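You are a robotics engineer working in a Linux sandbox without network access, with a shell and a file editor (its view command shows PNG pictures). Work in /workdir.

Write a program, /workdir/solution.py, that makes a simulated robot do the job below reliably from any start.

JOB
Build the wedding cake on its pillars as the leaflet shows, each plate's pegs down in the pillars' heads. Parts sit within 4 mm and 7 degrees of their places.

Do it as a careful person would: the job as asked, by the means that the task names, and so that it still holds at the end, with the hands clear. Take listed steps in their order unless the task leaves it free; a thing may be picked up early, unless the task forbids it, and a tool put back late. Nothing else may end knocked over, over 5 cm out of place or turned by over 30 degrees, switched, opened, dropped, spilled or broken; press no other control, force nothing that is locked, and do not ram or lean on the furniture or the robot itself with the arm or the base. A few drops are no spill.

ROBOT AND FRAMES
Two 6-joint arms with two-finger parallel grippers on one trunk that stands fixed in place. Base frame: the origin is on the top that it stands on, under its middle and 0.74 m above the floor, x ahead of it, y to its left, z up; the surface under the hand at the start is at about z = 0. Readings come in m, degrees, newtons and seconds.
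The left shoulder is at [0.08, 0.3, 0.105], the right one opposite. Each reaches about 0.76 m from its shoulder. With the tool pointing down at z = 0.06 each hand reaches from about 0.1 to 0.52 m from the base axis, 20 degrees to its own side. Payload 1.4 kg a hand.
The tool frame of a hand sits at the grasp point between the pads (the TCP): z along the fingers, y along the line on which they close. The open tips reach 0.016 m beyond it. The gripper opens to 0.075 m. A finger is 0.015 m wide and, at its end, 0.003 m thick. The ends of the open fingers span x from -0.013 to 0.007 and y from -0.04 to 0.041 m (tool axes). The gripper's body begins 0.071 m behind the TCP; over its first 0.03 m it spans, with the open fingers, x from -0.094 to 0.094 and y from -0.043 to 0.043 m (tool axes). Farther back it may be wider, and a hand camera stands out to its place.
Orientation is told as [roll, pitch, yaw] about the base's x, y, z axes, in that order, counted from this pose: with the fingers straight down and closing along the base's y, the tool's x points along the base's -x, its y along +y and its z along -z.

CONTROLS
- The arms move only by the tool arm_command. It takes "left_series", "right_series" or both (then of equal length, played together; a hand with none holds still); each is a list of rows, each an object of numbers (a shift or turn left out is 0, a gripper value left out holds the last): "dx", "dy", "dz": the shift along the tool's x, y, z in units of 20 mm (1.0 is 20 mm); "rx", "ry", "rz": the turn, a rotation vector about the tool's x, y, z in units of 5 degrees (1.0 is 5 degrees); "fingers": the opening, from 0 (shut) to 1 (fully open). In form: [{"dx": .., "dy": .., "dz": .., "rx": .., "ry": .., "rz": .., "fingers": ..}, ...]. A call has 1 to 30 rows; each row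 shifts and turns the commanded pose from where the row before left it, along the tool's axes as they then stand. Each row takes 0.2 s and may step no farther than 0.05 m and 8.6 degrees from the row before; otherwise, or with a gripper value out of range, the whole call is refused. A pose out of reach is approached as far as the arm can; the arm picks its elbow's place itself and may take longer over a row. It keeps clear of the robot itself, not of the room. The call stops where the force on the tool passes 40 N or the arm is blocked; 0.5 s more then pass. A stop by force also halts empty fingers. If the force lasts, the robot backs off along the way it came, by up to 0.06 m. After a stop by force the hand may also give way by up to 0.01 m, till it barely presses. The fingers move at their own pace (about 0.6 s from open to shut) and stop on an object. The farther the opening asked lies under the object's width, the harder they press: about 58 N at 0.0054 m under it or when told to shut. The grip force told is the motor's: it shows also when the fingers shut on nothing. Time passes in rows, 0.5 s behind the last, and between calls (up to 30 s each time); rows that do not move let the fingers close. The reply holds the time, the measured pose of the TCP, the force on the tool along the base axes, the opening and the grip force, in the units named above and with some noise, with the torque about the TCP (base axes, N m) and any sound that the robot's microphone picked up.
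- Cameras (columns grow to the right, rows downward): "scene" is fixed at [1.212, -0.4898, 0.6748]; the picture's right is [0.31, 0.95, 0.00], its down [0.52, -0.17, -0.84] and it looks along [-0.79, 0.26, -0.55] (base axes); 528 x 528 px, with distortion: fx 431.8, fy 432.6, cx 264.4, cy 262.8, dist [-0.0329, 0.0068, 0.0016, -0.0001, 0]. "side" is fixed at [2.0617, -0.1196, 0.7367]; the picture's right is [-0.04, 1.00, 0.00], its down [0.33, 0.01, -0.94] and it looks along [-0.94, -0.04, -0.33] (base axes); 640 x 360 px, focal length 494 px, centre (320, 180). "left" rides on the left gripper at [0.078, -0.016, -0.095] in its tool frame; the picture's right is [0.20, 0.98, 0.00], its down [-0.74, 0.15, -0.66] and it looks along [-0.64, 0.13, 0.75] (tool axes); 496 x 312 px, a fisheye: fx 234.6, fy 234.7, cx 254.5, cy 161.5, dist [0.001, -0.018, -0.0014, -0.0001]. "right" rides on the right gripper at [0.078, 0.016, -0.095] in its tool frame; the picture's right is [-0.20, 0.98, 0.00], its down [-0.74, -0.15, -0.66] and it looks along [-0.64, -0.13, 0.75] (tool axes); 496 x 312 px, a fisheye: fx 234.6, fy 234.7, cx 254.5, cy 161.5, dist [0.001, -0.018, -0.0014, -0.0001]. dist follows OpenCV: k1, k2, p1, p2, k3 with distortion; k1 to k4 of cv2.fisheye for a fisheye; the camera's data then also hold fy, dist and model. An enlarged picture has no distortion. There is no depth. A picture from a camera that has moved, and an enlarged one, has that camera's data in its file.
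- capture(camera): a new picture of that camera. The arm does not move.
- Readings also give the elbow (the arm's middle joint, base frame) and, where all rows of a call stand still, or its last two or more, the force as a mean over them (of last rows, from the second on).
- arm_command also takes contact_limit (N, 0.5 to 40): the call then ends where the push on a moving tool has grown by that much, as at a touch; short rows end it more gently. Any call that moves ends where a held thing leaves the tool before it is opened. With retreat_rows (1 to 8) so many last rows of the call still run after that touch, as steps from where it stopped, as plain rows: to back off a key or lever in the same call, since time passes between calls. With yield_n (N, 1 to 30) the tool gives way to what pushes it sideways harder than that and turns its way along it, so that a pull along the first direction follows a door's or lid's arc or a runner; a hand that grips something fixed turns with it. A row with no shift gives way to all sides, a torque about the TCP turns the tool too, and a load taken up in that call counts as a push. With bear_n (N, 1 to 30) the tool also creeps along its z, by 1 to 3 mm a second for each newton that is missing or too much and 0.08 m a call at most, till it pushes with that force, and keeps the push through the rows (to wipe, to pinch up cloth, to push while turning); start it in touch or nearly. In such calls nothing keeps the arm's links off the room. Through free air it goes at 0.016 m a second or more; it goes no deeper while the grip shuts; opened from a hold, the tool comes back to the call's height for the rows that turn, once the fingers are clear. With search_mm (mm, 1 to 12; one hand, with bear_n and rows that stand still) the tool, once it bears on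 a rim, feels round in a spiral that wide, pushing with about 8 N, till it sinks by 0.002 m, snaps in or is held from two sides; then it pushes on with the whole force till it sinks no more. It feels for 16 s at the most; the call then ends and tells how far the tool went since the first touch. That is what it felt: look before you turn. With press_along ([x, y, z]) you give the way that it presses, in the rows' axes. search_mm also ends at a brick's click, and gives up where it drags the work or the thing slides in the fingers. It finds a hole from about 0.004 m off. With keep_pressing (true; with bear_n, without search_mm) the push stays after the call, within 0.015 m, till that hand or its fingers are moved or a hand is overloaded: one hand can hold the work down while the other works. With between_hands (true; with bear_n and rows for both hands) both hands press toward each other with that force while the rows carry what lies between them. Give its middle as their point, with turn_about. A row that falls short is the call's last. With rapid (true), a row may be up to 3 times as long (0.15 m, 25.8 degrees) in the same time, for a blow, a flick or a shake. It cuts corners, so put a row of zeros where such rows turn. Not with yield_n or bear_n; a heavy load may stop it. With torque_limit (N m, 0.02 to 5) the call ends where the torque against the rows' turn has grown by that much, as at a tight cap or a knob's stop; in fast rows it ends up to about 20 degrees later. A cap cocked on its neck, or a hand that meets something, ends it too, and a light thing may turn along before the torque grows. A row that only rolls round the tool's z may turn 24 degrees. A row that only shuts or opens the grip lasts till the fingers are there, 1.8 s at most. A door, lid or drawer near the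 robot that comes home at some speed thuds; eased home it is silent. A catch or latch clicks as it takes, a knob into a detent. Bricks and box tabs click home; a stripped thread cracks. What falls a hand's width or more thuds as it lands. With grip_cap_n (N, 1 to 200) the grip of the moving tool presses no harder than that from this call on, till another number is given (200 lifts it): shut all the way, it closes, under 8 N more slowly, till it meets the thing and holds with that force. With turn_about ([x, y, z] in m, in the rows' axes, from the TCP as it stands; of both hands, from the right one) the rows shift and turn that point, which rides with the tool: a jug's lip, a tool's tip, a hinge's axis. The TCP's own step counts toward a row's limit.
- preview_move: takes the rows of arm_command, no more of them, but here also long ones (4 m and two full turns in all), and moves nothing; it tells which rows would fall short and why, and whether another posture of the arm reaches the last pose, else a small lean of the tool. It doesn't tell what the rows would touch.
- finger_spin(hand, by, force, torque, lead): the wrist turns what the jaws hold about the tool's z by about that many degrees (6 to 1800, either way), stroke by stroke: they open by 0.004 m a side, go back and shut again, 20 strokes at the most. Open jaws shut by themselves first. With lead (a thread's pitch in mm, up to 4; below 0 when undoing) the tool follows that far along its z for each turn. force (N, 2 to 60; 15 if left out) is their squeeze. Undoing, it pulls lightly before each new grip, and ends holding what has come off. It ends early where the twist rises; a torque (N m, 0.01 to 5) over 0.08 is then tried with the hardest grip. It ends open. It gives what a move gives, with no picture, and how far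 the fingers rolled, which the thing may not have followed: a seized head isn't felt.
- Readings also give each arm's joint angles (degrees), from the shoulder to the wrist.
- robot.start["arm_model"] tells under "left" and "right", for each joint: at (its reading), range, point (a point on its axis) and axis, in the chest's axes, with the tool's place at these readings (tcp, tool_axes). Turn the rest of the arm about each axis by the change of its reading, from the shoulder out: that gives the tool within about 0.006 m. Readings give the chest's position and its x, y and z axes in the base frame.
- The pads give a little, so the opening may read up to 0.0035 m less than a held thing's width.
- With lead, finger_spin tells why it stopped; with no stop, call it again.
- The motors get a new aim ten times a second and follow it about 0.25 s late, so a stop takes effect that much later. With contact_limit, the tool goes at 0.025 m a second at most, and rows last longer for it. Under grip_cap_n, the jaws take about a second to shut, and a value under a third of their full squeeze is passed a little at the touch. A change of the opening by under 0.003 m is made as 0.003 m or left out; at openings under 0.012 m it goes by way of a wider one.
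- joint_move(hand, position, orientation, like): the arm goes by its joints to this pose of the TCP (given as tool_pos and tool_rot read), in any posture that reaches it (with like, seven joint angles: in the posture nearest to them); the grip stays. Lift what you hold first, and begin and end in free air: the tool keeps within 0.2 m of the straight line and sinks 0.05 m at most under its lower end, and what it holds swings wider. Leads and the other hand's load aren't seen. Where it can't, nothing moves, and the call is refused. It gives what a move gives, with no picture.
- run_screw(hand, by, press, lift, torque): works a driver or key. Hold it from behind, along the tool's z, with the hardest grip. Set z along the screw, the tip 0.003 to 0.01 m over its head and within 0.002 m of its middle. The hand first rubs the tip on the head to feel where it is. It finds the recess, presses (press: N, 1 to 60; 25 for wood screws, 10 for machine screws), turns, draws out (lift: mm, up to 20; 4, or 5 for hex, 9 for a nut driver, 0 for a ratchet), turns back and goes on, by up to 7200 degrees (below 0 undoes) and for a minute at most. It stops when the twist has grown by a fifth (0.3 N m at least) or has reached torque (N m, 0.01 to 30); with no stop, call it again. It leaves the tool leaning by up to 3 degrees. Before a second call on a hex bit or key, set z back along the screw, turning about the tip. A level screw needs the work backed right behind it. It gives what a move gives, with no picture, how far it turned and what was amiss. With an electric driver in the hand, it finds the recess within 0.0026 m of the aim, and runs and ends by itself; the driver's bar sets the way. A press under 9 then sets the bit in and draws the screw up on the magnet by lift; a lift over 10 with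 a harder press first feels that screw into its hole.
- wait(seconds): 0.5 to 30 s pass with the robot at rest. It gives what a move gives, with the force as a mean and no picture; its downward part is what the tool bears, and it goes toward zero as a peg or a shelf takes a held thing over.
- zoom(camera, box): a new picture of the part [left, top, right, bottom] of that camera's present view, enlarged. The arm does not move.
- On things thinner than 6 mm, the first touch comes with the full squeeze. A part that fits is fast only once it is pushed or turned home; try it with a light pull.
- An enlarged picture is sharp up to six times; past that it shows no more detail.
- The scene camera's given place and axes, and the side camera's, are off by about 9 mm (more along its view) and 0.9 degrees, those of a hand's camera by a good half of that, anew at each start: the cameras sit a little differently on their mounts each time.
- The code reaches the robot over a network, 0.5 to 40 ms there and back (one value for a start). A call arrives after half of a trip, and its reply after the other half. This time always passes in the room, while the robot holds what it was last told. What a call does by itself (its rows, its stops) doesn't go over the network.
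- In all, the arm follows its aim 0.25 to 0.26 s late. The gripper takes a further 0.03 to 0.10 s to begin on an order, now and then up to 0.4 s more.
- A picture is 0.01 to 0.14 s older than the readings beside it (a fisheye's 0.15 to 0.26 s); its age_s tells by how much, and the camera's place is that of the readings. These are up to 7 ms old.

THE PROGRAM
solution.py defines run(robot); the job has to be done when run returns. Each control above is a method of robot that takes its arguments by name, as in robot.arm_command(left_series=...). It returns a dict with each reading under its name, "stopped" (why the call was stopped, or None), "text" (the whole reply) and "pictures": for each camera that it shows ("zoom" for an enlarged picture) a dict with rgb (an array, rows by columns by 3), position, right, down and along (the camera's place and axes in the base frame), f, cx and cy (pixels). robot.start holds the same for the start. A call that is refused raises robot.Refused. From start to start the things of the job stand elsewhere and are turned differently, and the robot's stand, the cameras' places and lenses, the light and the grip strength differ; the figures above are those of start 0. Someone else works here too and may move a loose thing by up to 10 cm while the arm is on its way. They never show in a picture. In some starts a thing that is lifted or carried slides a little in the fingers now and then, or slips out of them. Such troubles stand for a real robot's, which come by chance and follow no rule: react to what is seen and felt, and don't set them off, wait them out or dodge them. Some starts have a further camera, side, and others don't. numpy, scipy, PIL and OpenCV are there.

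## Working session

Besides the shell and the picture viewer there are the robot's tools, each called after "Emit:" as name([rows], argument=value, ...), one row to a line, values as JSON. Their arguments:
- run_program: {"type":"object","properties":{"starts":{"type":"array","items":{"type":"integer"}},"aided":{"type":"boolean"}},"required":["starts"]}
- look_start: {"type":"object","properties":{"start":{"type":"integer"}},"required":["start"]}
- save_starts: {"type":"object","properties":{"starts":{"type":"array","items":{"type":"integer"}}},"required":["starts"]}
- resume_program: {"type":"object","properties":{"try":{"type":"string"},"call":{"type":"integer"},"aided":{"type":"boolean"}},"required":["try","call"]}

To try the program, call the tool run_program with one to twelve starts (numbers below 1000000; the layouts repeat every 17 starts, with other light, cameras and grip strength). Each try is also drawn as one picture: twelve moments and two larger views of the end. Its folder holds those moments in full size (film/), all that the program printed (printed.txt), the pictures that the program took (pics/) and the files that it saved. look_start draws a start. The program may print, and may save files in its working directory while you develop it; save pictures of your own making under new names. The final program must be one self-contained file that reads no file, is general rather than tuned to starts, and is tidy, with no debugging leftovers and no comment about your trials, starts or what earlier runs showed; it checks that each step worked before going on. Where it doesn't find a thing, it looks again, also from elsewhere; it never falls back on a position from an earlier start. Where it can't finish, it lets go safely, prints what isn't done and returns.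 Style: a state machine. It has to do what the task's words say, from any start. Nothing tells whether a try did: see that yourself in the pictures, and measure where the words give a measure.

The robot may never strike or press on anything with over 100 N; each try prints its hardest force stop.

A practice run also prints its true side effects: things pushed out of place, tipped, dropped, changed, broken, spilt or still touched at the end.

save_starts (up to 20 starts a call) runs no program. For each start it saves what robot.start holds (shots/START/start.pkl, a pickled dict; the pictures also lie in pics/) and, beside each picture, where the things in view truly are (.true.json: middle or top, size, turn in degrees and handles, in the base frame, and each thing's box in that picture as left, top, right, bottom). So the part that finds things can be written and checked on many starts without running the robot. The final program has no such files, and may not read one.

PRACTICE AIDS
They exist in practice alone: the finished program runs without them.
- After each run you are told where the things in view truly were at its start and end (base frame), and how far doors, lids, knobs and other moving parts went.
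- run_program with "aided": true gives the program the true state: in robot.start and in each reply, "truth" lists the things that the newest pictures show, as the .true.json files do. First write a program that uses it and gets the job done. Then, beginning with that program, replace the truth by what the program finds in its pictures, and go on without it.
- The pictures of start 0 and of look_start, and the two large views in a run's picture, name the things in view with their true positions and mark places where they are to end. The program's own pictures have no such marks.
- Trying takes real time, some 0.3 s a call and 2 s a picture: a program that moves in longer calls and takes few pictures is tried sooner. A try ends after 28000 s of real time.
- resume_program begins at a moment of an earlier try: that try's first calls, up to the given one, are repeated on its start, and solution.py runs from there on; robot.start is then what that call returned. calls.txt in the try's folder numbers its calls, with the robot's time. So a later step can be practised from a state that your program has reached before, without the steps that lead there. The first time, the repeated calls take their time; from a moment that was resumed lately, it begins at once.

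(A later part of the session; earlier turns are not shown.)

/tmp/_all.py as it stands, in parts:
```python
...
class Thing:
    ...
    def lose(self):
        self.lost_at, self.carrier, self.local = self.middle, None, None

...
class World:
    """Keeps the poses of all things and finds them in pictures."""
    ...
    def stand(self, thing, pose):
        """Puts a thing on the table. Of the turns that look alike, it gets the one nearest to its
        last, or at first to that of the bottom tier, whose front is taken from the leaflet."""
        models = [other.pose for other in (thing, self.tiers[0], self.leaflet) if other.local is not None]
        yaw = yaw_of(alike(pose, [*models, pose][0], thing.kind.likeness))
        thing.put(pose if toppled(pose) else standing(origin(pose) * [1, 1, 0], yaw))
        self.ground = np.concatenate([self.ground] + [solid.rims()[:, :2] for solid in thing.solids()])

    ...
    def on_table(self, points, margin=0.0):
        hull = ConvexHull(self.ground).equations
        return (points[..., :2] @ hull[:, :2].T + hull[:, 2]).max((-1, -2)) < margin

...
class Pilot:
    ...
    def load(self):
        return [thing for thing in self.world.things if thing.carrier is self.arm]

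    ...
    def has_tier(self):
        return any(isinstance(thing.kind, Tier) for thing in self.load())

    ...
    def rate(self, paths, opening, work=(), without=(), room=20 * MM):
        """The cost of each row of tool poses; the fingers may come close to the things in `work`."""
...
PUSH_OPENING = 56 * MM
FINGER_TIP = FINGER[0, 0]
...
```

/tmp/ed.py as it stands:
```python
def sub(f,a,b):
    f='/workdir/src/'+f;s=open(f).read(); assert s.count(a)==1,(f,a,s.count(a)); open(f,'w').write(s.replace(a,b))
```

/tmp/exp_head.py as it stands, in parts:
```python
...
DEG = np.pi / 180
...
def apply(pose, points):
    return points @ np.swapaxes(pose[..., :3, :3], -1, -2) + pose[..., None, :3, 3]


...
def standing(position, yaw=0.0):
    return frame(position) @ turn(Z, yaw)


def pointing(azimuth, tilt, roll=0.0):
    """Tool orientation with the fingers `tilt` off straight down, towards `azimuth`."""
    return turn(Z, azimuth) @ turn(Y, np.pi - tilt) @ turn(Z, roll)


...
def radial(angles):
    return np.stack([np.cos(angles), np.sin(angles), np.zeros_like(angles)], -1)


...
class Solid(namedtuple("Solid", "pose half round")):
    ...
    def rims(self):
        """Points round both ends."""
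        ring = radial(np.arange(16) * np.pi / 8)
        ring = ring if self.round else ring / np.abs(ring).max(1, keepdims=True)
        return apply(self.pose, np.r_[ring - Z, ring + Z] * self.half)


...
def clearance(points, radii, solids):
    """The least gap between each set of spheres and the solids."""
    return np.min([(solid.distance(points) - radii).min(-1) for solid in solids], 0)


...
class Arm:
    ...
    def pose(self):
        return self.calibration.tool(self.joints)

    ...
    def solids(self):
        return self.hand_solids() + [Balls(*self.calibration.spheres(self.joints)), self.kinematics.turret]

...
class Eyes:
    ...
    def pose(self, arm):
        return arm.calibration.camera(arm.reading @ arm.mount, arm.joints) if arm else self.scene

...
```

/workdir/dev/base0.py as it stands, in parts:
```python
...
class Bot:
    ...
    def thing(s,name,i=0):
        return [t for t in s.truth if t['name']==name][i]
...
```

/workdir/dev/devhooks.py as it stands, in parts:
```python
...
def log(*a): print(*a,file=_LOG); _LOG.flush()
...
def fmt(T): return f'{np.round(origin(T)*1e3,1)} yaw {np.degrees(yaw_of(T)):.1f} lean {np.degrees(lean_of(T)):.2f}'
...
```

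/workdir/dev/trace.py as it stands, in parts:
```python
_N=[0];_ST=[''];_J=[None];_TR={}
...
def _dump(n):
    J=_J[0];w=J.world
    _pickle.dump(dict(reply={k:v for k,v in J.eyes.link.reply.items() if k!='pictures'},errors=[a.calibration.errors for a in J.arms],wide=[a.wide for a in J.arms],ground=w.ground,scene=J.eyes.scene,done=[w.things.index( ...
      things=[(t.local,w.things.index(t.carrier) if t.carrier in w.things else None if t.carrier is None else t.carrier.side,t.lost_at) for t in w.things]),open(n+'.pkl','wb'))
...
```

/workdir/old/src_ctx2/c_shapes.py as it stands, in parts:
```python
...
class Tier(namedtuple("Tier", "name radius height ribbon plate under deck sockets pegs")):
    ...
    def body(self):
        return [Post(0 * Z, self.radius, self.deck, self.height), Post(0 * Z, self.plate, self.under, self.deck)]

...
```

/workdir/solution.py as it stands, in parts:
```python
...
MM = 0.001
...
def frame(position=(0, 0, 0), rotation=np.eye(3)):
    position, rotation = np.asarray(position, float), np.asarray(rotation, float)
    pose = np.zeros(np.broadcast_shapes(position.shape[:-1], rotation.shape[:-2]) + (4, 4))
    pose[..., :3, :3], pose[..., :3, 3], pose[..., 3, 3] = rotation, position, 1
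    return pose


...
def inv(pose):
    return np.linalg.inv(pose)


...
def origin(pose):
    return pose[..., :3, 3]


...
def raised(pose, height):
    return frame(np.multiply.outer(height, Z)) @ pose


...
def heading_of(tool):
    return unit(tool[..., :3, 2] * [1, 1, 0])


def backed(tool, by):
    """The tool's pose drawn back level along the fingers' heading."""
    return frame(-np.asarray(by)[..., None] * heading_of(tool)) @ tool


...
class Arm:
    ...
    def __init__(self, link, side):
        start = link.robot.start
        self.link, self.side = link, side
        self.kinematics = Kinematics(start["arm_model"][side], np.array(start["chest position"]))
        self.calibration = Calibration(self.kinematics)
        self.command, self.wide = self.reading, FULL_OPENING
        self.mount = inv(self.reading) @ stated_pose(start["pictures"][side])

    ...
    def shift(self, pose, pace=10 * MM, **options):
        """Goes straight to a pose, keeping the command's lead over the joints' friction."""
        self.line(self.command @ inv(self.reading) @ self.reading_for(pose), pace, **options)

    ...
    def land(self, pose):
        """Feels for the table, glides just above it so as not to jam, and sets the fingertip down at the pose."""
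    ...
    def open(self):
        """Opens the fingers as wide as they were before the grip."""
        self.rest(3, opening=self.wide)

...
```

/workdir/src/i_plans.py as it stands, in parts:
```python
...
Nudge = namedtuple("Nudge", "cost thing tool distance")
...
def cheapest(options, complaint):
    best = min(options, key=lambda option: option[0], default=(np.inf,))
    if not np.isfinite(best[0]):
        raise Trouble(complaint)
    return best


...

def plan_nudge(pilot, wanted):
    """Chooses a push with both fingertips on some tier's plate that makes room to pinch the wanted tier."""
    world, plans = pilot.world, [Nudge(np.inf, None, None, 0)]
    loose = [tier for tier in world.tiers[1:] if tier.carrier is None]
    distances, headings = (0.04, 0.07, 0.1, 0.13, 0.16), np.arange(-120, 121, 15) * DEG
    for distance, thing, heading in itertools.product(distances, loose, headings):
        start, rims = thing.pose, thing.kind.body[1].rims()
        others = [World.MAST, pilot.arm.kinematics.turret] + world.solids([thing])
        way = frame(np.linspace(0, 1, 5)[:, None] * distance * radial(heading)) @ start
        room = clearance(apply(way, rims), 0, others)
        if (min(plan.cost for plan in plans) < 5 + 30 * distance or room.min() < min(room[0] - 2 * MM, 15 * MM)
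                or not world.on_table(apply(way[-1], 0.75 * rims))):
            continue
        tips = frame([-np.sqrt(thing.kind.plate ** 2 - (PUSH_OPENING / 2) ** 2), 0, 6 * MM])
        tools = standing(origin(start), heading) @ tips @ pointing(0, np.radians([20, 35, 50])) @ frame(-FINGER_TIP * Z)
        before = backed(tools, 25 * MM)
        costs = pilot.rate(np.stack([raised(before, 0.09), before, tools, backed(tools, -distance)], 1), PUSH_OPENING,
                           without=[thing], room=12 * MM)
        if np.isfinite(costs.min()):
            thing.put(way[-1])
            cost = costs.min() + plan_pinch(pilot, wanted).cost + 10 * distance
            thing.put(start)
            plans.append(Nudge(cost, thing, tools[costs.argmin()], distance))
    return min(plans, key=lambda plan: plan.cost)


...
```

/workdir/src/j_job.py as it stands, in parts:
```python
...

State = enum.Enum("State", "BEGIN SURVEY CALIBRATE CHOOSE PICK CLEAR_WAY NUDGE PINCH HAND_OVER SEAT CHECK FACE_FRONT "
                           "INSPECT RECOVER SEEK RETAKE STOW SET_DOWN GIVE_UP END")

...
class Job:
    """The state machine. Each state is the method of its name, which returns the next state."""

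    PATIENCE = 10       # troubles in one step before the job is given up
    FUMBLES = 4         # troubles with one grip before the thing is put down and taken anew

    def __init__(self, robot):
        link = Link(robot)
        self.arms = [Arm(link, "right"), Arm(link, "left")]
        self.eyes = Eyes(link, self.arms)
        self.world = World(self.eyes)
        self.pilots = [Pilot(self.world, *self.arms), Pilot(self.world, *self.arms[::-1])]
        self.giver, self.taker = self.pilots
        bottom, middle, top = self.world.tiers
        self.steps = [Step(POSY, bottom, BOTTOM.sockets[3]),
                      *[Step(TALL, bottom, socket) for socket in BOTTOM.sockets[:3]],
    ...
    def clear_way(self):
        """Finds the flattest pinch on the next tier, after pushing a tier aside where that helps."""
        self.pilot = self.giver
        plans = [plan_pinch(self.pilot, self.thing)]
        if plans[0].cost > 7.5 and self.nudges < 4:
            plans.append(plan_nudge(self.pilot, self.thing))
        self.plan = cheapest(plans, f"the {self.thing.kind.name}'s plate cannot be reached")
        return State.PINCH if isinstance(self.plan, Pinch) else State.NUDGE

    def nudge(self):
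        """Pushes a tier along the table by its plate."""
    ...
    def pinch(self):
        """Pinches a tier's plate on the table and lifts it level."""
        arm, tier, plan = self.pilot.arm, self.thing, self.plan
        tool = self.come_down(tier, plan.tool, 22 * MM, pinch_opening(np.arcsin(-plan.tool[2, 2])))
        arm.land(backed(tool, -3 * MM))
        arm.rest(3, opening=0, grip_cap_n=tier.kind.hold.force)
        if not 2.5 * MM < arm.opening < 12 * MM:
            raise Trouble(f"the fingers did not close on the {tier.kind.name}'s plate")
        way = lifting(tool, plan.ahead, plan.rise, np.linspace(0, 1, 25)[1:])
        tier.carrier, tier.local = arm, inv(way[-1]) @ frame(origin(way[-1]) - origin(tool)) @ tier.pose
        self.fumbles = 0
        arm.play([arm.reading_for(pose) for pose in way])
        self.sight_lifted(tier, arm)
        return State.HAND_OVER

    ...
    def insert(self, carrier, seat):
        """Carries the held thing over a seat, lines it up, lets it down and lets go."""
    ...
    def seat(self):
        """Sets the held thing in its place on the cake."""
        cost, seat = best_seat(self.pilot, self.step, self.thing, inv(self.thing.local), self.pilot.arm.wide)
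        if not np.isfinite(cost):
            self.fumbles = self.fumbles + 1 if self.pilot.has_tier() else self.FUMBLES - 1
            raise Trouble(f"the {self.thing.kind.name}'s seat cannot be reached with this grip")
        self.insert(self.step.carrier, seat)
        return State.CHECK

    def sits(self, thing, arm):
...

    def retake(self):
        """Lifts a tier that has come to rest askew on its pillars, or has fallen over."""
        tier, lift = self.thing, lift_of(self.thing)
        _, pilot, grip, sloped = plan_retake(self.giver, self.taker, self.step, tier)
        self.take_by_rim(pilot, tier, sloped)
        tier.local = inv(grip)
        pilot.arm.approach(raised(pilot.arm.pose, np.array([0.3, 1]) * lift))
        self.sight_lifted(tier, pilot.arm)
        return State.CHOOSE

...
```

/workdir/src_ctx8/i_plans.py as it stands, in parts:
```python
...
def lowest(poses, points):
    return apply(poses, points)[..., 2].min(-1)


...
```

```bash
cd /workdir; cp -r src src_ctx12; cat /tmp/ed.py; python3 - <<'E'
exec(open('/tmp/ed.py').read())
sub('j_job.py','''State = enum.Enum("State", "BEGIN SURVEY CALIBRATE CHOOSE PICK CLEAR_WAY NUDGE PINCH HAND_OVER SEAT CHECK FACE_FRONT "
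                           "INSPECT RECOVER SEEK RETAKE STOW SET_DOWN GIVE_UP END")''','''State = enum.Enum("State", "BEGIN SURVEY CALIBRATE CHOOSE PICK CLEAR_WAY NUDGE PINCH HAND_OVER SEAT CHECK FACE_FRONT "
                           "INSPECT RECOVER SEEK LOOSEN RETAKE STOW SET_DOWN GIVE_UP END")''')
sub('j_job.py','''        if plans[0].cost > 7.5 and self.nudges < 4:
            plans.append(plan_nudge(self.pilot, self.thing))
''','''        if plans[0].cost > 7.5 and self.nudges < self.NUDGES:
            loose = [tier for tier in self.world.tiers[1:] if tier.carrier is None]
            plans.append(plan_nudge(self.pilot, self.thing, loose))
''')
sub('j_job.py','''taken anew

''','''taken anew
    NUDGES = 4          # pushes on tiers in one step

''')
sub('j_job.py','''        arm.land(backed(tool, -3 * MM))
''','''        if lowest(tier.pose, tier.kind.pegs) < -7.5 * MM and self.nudges < self.NUDGES:
            arm.shift(raised(arm.pose, 90 * MM))
            return State.LOOSEN
        arm.land(backed(tool, -3 * MM))
''')
sub('j_job.py','''    def retake(self):
''','''    def loosen(self):
        """Pushes a fallen tier that lies too low for a fingertip to get under its plate, and looks for it anew."""
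        tier = self.thing
        self.plan = cheapest([plan_nudge(self.pilot, tier, [tier])], f"the {tier.kind.name} cannot be pushed loose")
        self.nudge()
        tier.lose()
        return State.SURVEY

    def retake(self):
''')
sub('j_job.py','''        self.insert(self.step.carrier, seat)
        return State.CHECK
''','''        self.insert(self.step.carrier, self.centred(seat) if self.pilot.has_tier() else seat)
        return State.CHECK

    def centred(self, seat):
        """Uses the play of a tier's pegs to bring it nearer to the axis of the whole cake. The aim lies
        a little beyond that, as the hand's camera sees the tier below somewhat too near."""
        below = self.step.carrier.local if self.step.carrier.carrier else np.eye(4)
        astray = np.clip(origin(below) * [1, 1, 0], -2 * MM, 2 * MM) @ below[:3, :3]
        return frame(0.8 * MM * heading_of(seat @ inv(self.thing.local)) - 0.7 * astray) @ seat
''')
sub('i_plans.py','''def plan_nudge(pilot, wanted):
    """Chooses a push with both fingertips on some tier's plate that makes room to pinch the wanted tier."""
    world, plans = pilot.world, [Nudge(np.inf, None, None, 0)]
    loose = [tier for tier in world.tiers[1:] if tier.carrier is None]
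''','''def plan_nudge(pilot, wanted, loose):
    """Chooses a push with both fingertips on a loose tier's plate that makes room to pinch the wanted tier."""
    world, plans = pilot.world, [Nudge(np.inf, None, None, 0)]
''')
E
cat > dev/mid.py <<'E'

_BASE=%r
_run=run
def run(robot):
    base=_pickle.loads(_BASE); pics={c:robot.capture(camera=c)['pictures'][c] for c in ('scene','left','right')}
    class R:
        Refused=robot.Refused
        start={**base,**robot.start,'pictures':pics}
        def __getattr__(s,n): return getattr(robot,n)
    J=Job(R()); w=J.world
    for step in J.steps[:4]:
        p=next(p for p in w.parts if p.kind is step.kind and p not in J.done); p.carrier,p.local=step.carrier,frame(step.seat); J.done.append(p)
    a=J.arms[0]; a.shift(raised(backed(a.pose,20*MM),60*MM))
    J.run()
E
python3 - <<'E'
import pickle,glob
d=pickle.load(open(glob.glob('/workdir/shots/*/start.pkl')[0],'rb'))
s=open('/workdir/dev/mid.py').read(); open('/workdir/dev/mid.py','w').write(s.replace('%r',repr(pickle.dumps({k:d[k] for k in ('arm_model','chest position')},2))))
E
dev/mk.sh trace mid; ls -la solution.py
```

```text
def sub(f,a,b):
    f='/workdir/src/'+f;s=open(f).read(); assert s.count(a)==1,(f,a,s.count(a)); open(f,'w').write(s.replace(a,b))
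-rw-r--r-- 1 agent agent 124386 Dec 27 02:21 solution.py
```

Emit:
resume_program(try="027_start1017", call=405, aided=true)

```text
start 1017: the program ran to its end; ended at 946 s after 378 calls; force stops 0; side effects: none; picture: runs/036_start1017/film.png
truly, at the start (base frame, m): bottom cake tier middle [0.374, -0.116, 0.036], turned 144.0 degrees; middle cake tier middle [0.616, -0.281, 0.034], turned 131.0 degrees; top cake tier middle [0.456, -0.402, 0.031], turned 123.0 degrees; tall cake pillar middle [0.265, 0.059, 0.048], turned -44.0 degrees; tall cake pillar middle [0.222, 0.1, 0.048], turned -44.0 degrees; tall cake pillar middle [0.178, 0.142, 0.048], turned -44.0 degrees; short cake pillar middle [0.307, 0.102, 0.04], turned -44.0 degrees; short cake pillar middle [0.263, 0.144, 0.04], turned -44.0 degrees; short cake pillar middle [0.22, 0.185, 0.04], turned -44.0 degrees; rose posy middle [0.185, 0.021, 0.04], turned -27.0 degrees; heart topper middle [0.105, 0.061, 0.048], turned 153.0 degrees; pillar block middle [0.242, 0.122, 0.016], turned 136.0 degrees; leaflet middle [0.297, -0.611, 0.133], turned 131.0 degrees; trimmings block middle [0.145, 0.041, 0.016], turned 153.0 degrees
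truly, at the end (base frame, m): bottom cake tier middle [0.374, -0.116, 0.036], turned 144.0 degrees; middle cake tier middle [0.598, -0.26, 0.022], turned 117.0 degrees; top cake tier middle [0.581, -0.435, 0.031], turned 124.0 degrees; tall cake pillar middle [0.429, -0.122, 0.089], turned -89.0 degrees; tall cake pillar middle [0.341, -0.16, 0.089], turned -86.0 degrees; tall cake pillar middle [0.352, -0.066, 0.089], turned -78.0 degrees; short cake pillar middle [0.307, 0.102, 0.04], turned -44.0 degrees; short cake pillar middle [0.263, 0.144, 0.04], turned -44.0 degrees; short cake pillar middle [0.22, 0.185, 0.04], turned -44.0 degrees; rose posy middle [0.374, -0.115, 0.081], turned -13.0 degrees; heart topper middle [0.105, 0.061, 0.048], turned 153.0 degrees; pillar block middle [0.242, 0.122, 0.016], turned 136.0 degrees
Trouble in LOOSEN: the middle tier cannot be pushed loose.
Trouble in LOOSEN: the middle tier cannot be pushed loose.
Trouble in LOOSEN: the middle tier cannot be pushed loose.
Trouble in LOOSEN: the middle tier cannot be pushed loose.
Trouble in LOOSEN: the middle tier cannot be pushed loose.
Trouble in LOOSEN: the middle tier cannot be pushed loose.
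Trouble in LOOSEN: the middle tier cannot be pushed loose.
Trouble in LOOSEN: the middle tier cannot be pushed loose.
Trouble in LOOSEN: the middle tier cannot be pushed loose.
Trouble in LOOSEN: the middle tier cannot be pushed loose.
Trouble in LOOSEN: the middle tier cannot be pushed loose.
Not done: middle tier, short pillar, short pillar, short pillar, top tier, heart topper.
```

```bash
cd /workdir; grep -n "== pinch" -A22 runs/036_start1017/log.txt | grep -v "play\|route" | head -12 | cut -c1-200; python3 - <<'E'
exec(open('/tmp/ed.py').read())
sub('j_job.py','''        tier = self.thing
        self.plan = cheapest([plan_nudge''','''        tier = self.thing
        self.world.stand(tier, tier.pose)
        self.plan = cheapest([plan_nudge''')
E
cat >> dev/trace.py <<'E'
_pn=plan_nudge
def plan_nudge(*a):
    _dump(f'state_{_N[0]:03d}_nudge');r=_pn(*a);log('    NUDGEPLAN',round(r.cost,1),r.thing and (r.thing.kind.name,r.distance,fmt(r.tool),heading_of(r.tool)));return r
E
dev/mk.sh trace mid
```

```text
96:== pinch 4 t 641.7 cpu 47
104-   031_pinch_middle_tier_right s=0.95 n=346 sh=0.92 [ 590.3 -258.2  -10.5] yaw 117.8 lean 0.39 d [ -1.7   0.  -10.5] [-0.39 -0.02  0.26] TRUE [-8.  2.  1.] yaw 117.0 tilt 0 
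110-   032_pinch_middle_tier_right s=0.93 n=317 sh=0.82 [ 590.2 -257.7  -10.9] yaw 117.9 lean 0.36 d [-0.1  0.5 -0.4] [0.04 0.11 0.07] TRUE [-8.  2.  1.] yaw 117.0 tilt 0 
118-== loosen 4 t 664.7 cpu 48
--
131:== pinch 4 t 670.6 cpu 51
139-   037_pinch_middle_tier_right s=0.94 n=334 sh=0.89 [ 590.2 -257.8  -10.3] yaw 117.9 lean 0.34 d [ -7.2   2.6 -10.3] [-0.34 -0.02  0.27] TRUE [-8.  2.  1.] yaw 117.0 tilt 0 
145-   038_pinch_middle_tier_right s=0.92 n=319 sh=0.83 [ 590.1 -257.9  -10.3] yaw 117.8 lean 0.35 d [-0.2 -0.1 -0.1] [-0.01  0.08 -0.04] TRUE [-8.  2.  1.] yaw 117.0 tilt 0 
149-== loosen 4 t 690.7 cpu 52
150-!! TROUBLE loosen the middle tier cannot be pushed loose
151-== recover 4 t 690.7 cpu 52
--
```

Emit:
resume_program(try="027_start1017", call=405, aided=true)

```text
start 1017: the program ran to its end; ended at 930 s after 360 calls; force stops 0; side effects: none; picture: runs/037_start1017/film.png
truly, at the start (base frame, m): bottom cake tier middle [0.374, -0.116, 0.036], turned 144.0 degrees; middle cake tier middle [0.616, -0.281, 0.034], turned 131.0 degrees; top cake tier middle [0.456, -0.402, 0.031], turned 123.0 degrees; tall cake pillar middle [0.265, 0.059, 0.048], turned -44.0 degrees; tall cake pillar middle [0.222, 0.1, 0.048], turned -44.0 degrees; tall cake pillar middle [0.178, 0.142, 0.048], turned -44.0 degrees; short cake pillar middle [0.307, 0.102, 0.04], turned -44.0 degrees; short cake pillar middle [0.263, 0.144, 0.04], turned -44.0 degrees; short cake pillar middle [0.22, 0.185, 0.04], turned -44.0 degrees; rose posy middle [0.185, 0.021, 0.04], turned -27.0 degrees; heart topper middle [0.105, 0.061, 0.048], turned 153.0 degrees; pillar block middle [0.242, 0.122, 0.016], turned 136.0 degrees; leaflet middle [0.297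, -0.611, 0.133], turned 131.0 degrees; trimmings block middle [0.145, 0.041, 0.016], turned 153.0 degrees
truly, at the end (base frame, m): bottom cake tier middle [0.374, -0.116, 0.036], turned 144.0 degrees; middle cake tier middle [0.598, -0.26, 0.022], turned 117.0 degrees; top cake tier middle [0.581, -0.435, 0.031], turned 124.0 degrees; tall cake pillar middle [0.429, -0.122, 0.089], turned -89.0 degrees; tall cake pillar middle [0.341, -0.16, 0.089], turned -86.0 degrees; tall cake pillar middle [0.352, -0.066, 0.089], turned -78.0 degrees; short cake pillar middle [0.307, 0.102, 0.04], turned -44.0 degrees; short cake pillar middle [0.263, 0.144, 0.04], turned -44.0 degrees; short cake pillar middle [0.22, 0.185, 0.04], turned -44.0 degrees; rose posy middle [0.374, -0.115, 0.081], turned -13.0 degrees; heart topper middle [0.105, 0.061, 0.048], turned 153.0 degrees; pillar block middle [0.242, 0.122, 0.016], turned 136.0 degrees
Trouble in LOOSEN: the middle tier cannot be pushed loose.
Trouble in LOOSEN: the middle tier cannot be pushed loose.
Trouble in LOOSEN: the middle tier cannot be pushed loose.
Trouble in LOOSEN: the middle tier cannot be pushed loose.
Trouble in LOOSEN: the middle tier cannot be pushed loose.
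Trouble in LOOSEN: the middle tier cannot be pushed loose.
Trouble in LOOSEN: the middle tier cannot be pushed loose.
Trouble in LOOSEN: the middle tier cannot be pushed loose.
Trouble in LOOSEN: the middle tier cannot be pushed loose.
Trouble in LOOSEN: the middle tier cannot be pushed loose.
Trouble in LOOSEN: the middle tier cannot be pushed loose.
Not done: middle tier, short pillar, short pillar, short pillar, top tier, heart topper.
```

```bash
cd /workdir; cat dev/state.py; ls runs/037_start1017/state_* | head -3; cat > dev/t40.py <<'E'
from state import *
import glob
J=load(sorted(glob.glob('/workdir/runs/037_start1017/state_*_nudge.pkl'))[0]); w=J.world; t=w.tiers[1]; p=J.giver
print(t.pose.round(3)); rims=t.kind.body[1].rims()
others=[World.MAST,p.arm.kinematics.turret]+w.solids([t])
for h in np.arange(-120,121,15):
    way=frame(np.linspace(0,1,5)[:,None]*0.04*radial(h*DEG))@t.pose
    room=clearance(apply(way,rims),0,others)
    tips=frame([-np.sqrt(t.kind.plate**2-(PUSH_OPENING/2)**2),0,6*MM])
    tools=standing(origin(t.pose),h*DEG)@tips@pointing(0,np.radians([20,35,50]))@frame(-FINGER_TIP*Z)
    before=backed(tools,25*MM)
    costs=p.rate(np.stack([raised(before,0.09),before,tools,backed(tools,-0.04)],1),PUSH_OPENING,without=[t],room=12*MM)
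    print(h,room.round(3),w.on_table(apply(way[-1],0.75*rims)),costs.round(1))
E
cd dev; python3 t40.py
```

```text
from t15 import *
def load(f):
    d=pickle.load(open(f,'rb'));n=int(f.split('_start')[1].split('/')[0])%17
    J=world(n);W=J.world;L=J.eyes.link;L.reply={**L.reply,**d['reply']};A={a.side:a for a in J.arms}
    for a,e,w in zip(J.arms,d['errors'],d['wide']): a.calibration.errors=e;a.wide=w;a.command=a.reading
    for th,(loc,c,lost) in zip(W.things,d['things']): th.local=loc;th.lost_at=lost;th.carrier=None if c is None else A[c] if isinstance(c,str) else W.things[c]
    W.ground=d['ground'];J.eyes.scene=d['scene'];J.done=[W.things[i] for i in d['done']]
    return J
runs/037_start1017/state_032_nudge.pkl
runs/037_start1017/state_037_nudge.pkl
runs/037_start1017/state_042_nudge.pkl
[[-0.469 -0.883  0.     0.591]
 [ 0.883 -0.469  0.    -0.257]
 [ 0.     0.     1.     0.   ]
 [ 0.     0.     0.     1.   ]]
-120 [ 0.036  0.026  0.017  0.007 -0.   ] True [inf inf inf]
-105 [ 0.036  0.026  0.016  0.006 -0.   ] True [inf inf inf]
-90 [ 0.036  0.026  0.017  0.007 -0.   ] True [inf inf inf]
-75 [ 0.036  0.027  0.017  0.007 -0.   ] True [inf inf inf]
-60 [0.036 0.028 0.019 0.01  0.002] False [inf inf inf]
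-45 [0.036 0.029 0.022 0.016 0.011] False [inf inf inf]
-30 [0.036 0.031 0.027 0.023 0.02 ] False [inf inf inf]
-15 [0.036 0.034 0.032 0.031 0.031] False [inf inf inf]
0 [0.036 0.036 0.037 0.038 0.041] False [1.8 6.  inf]
15 [0.036 0.039 0.042 0.046 0.051] False [1.6 1.6 inf]
30 [0.036 0.041 0.046 0.052 0.059] False [1.7 1.7 inf]
45 [0.036 0.043 0.05  0.058 0.066] False [1.9 1.8 inf]
60 [0.036 0.045 0.054 0.061 0.062] False [inf inf inf]
75 [0.036 0.046 0.056 0.054 0.051] False [inf inf inf]
90 [0.036 0.046 0.052 0.047 0.042] False [inf inf inf]
105 [0.036 0.045 0.047 0.041 0.033] True [inf inf inf]
120 [0.036 0.043 0.044 0.035 0.027] True [inf inf inf]
```

```bash
cd /workdir; ls; grep -n "plan_nudge" -r src dev/*.py | head -20; sed -n '/^def plan_nudge/,/^def /p' src/i_plans.py
```

```text
__pycache__
dev
final_v1.py.txt
final_v2.py.txt
old
pics
runs
shots
solution.py
src
src_ctx11
src_ctx12
src_ctx6
src_ctx8
src_ctx9
start0
src/i_plans.py:144:def plan_nudge(pilot, wanted, loose):
src/j_job.py:250:            plans.append(plan_nudge(self.pilot, self.thing, loose))
src/j_job.py:478:        self.plan = cheapest([plan_nudge(self.pilot, tier, [tier])], f"the {tier.kind.name} cannot be pushed loose")
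dev/trace.py:107:_pn=plan_nudge
dev/trace.py:108:def plan_nudge(*a):
def plan_nudge(pilot, wanted, loose):
    """Chooses a push with both fingertips on a loose tier's plate that makes room to pinch the wanted tier."""
    world, plans = pilot.world, [Nudge(np.inf, None, None, 0)]
    distances, headings = (0.04, 0.07, 0.1, 0.13, 0.16), np.arange(-120, 121, 15) * DEG
    for distance, thing, heading in itertools.product(distances, loose, headings):
        start, rims = thing.pose, thing.kind.body[1].rims()
        others = [World.MAST, pilot.arm.kinematics.turret] + world.solids([thing])
        way = frame(np.linspace(0, 1, 5)[:, None] * distance * radial(heading)) @ start
        room = clearance(apply(way, rims), 0, others)
        if (min(plan.cost for plan in plans) < 5 + 30 * distance or room.min() < min(room[0] - 2 * MM, 15 * MM)
                or not world.on_table(apply(way[-1], 0.75 * rims))):
            continue
        tips = frame([-np.sqrt(thing.kind.plate ** 2 - (PUSH_OPENING / 2) ** 2), 0, 6 * MM])
        tools = standing(origin(start), heading) @ tips @ pointing(0, np.radians([20, 35, 50])) @ frame(-FINGER_TIP * Z)
        before = backed(tools, 25 * MM)
        costs = pilot.rate(np.stack([raised(before, 0.09), before, tools, backed(tools, -distance)], 1), PUSH_OPENING,
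                           without=[thing], room=12 * MM)
        if np.isfinite(costs.min()):
            thing.put(way[-1])
            cost = costs.min() + plan_pinch(pilot, wanted).cost + 10 * distance
            thing.put(start)
            plans.append(Nudge(cost, thing, tools[costs.argmin()], distance))
    return min(plans, key=lambda plan: plan.cost)


def rim_grips(pilot, step, tier):
```

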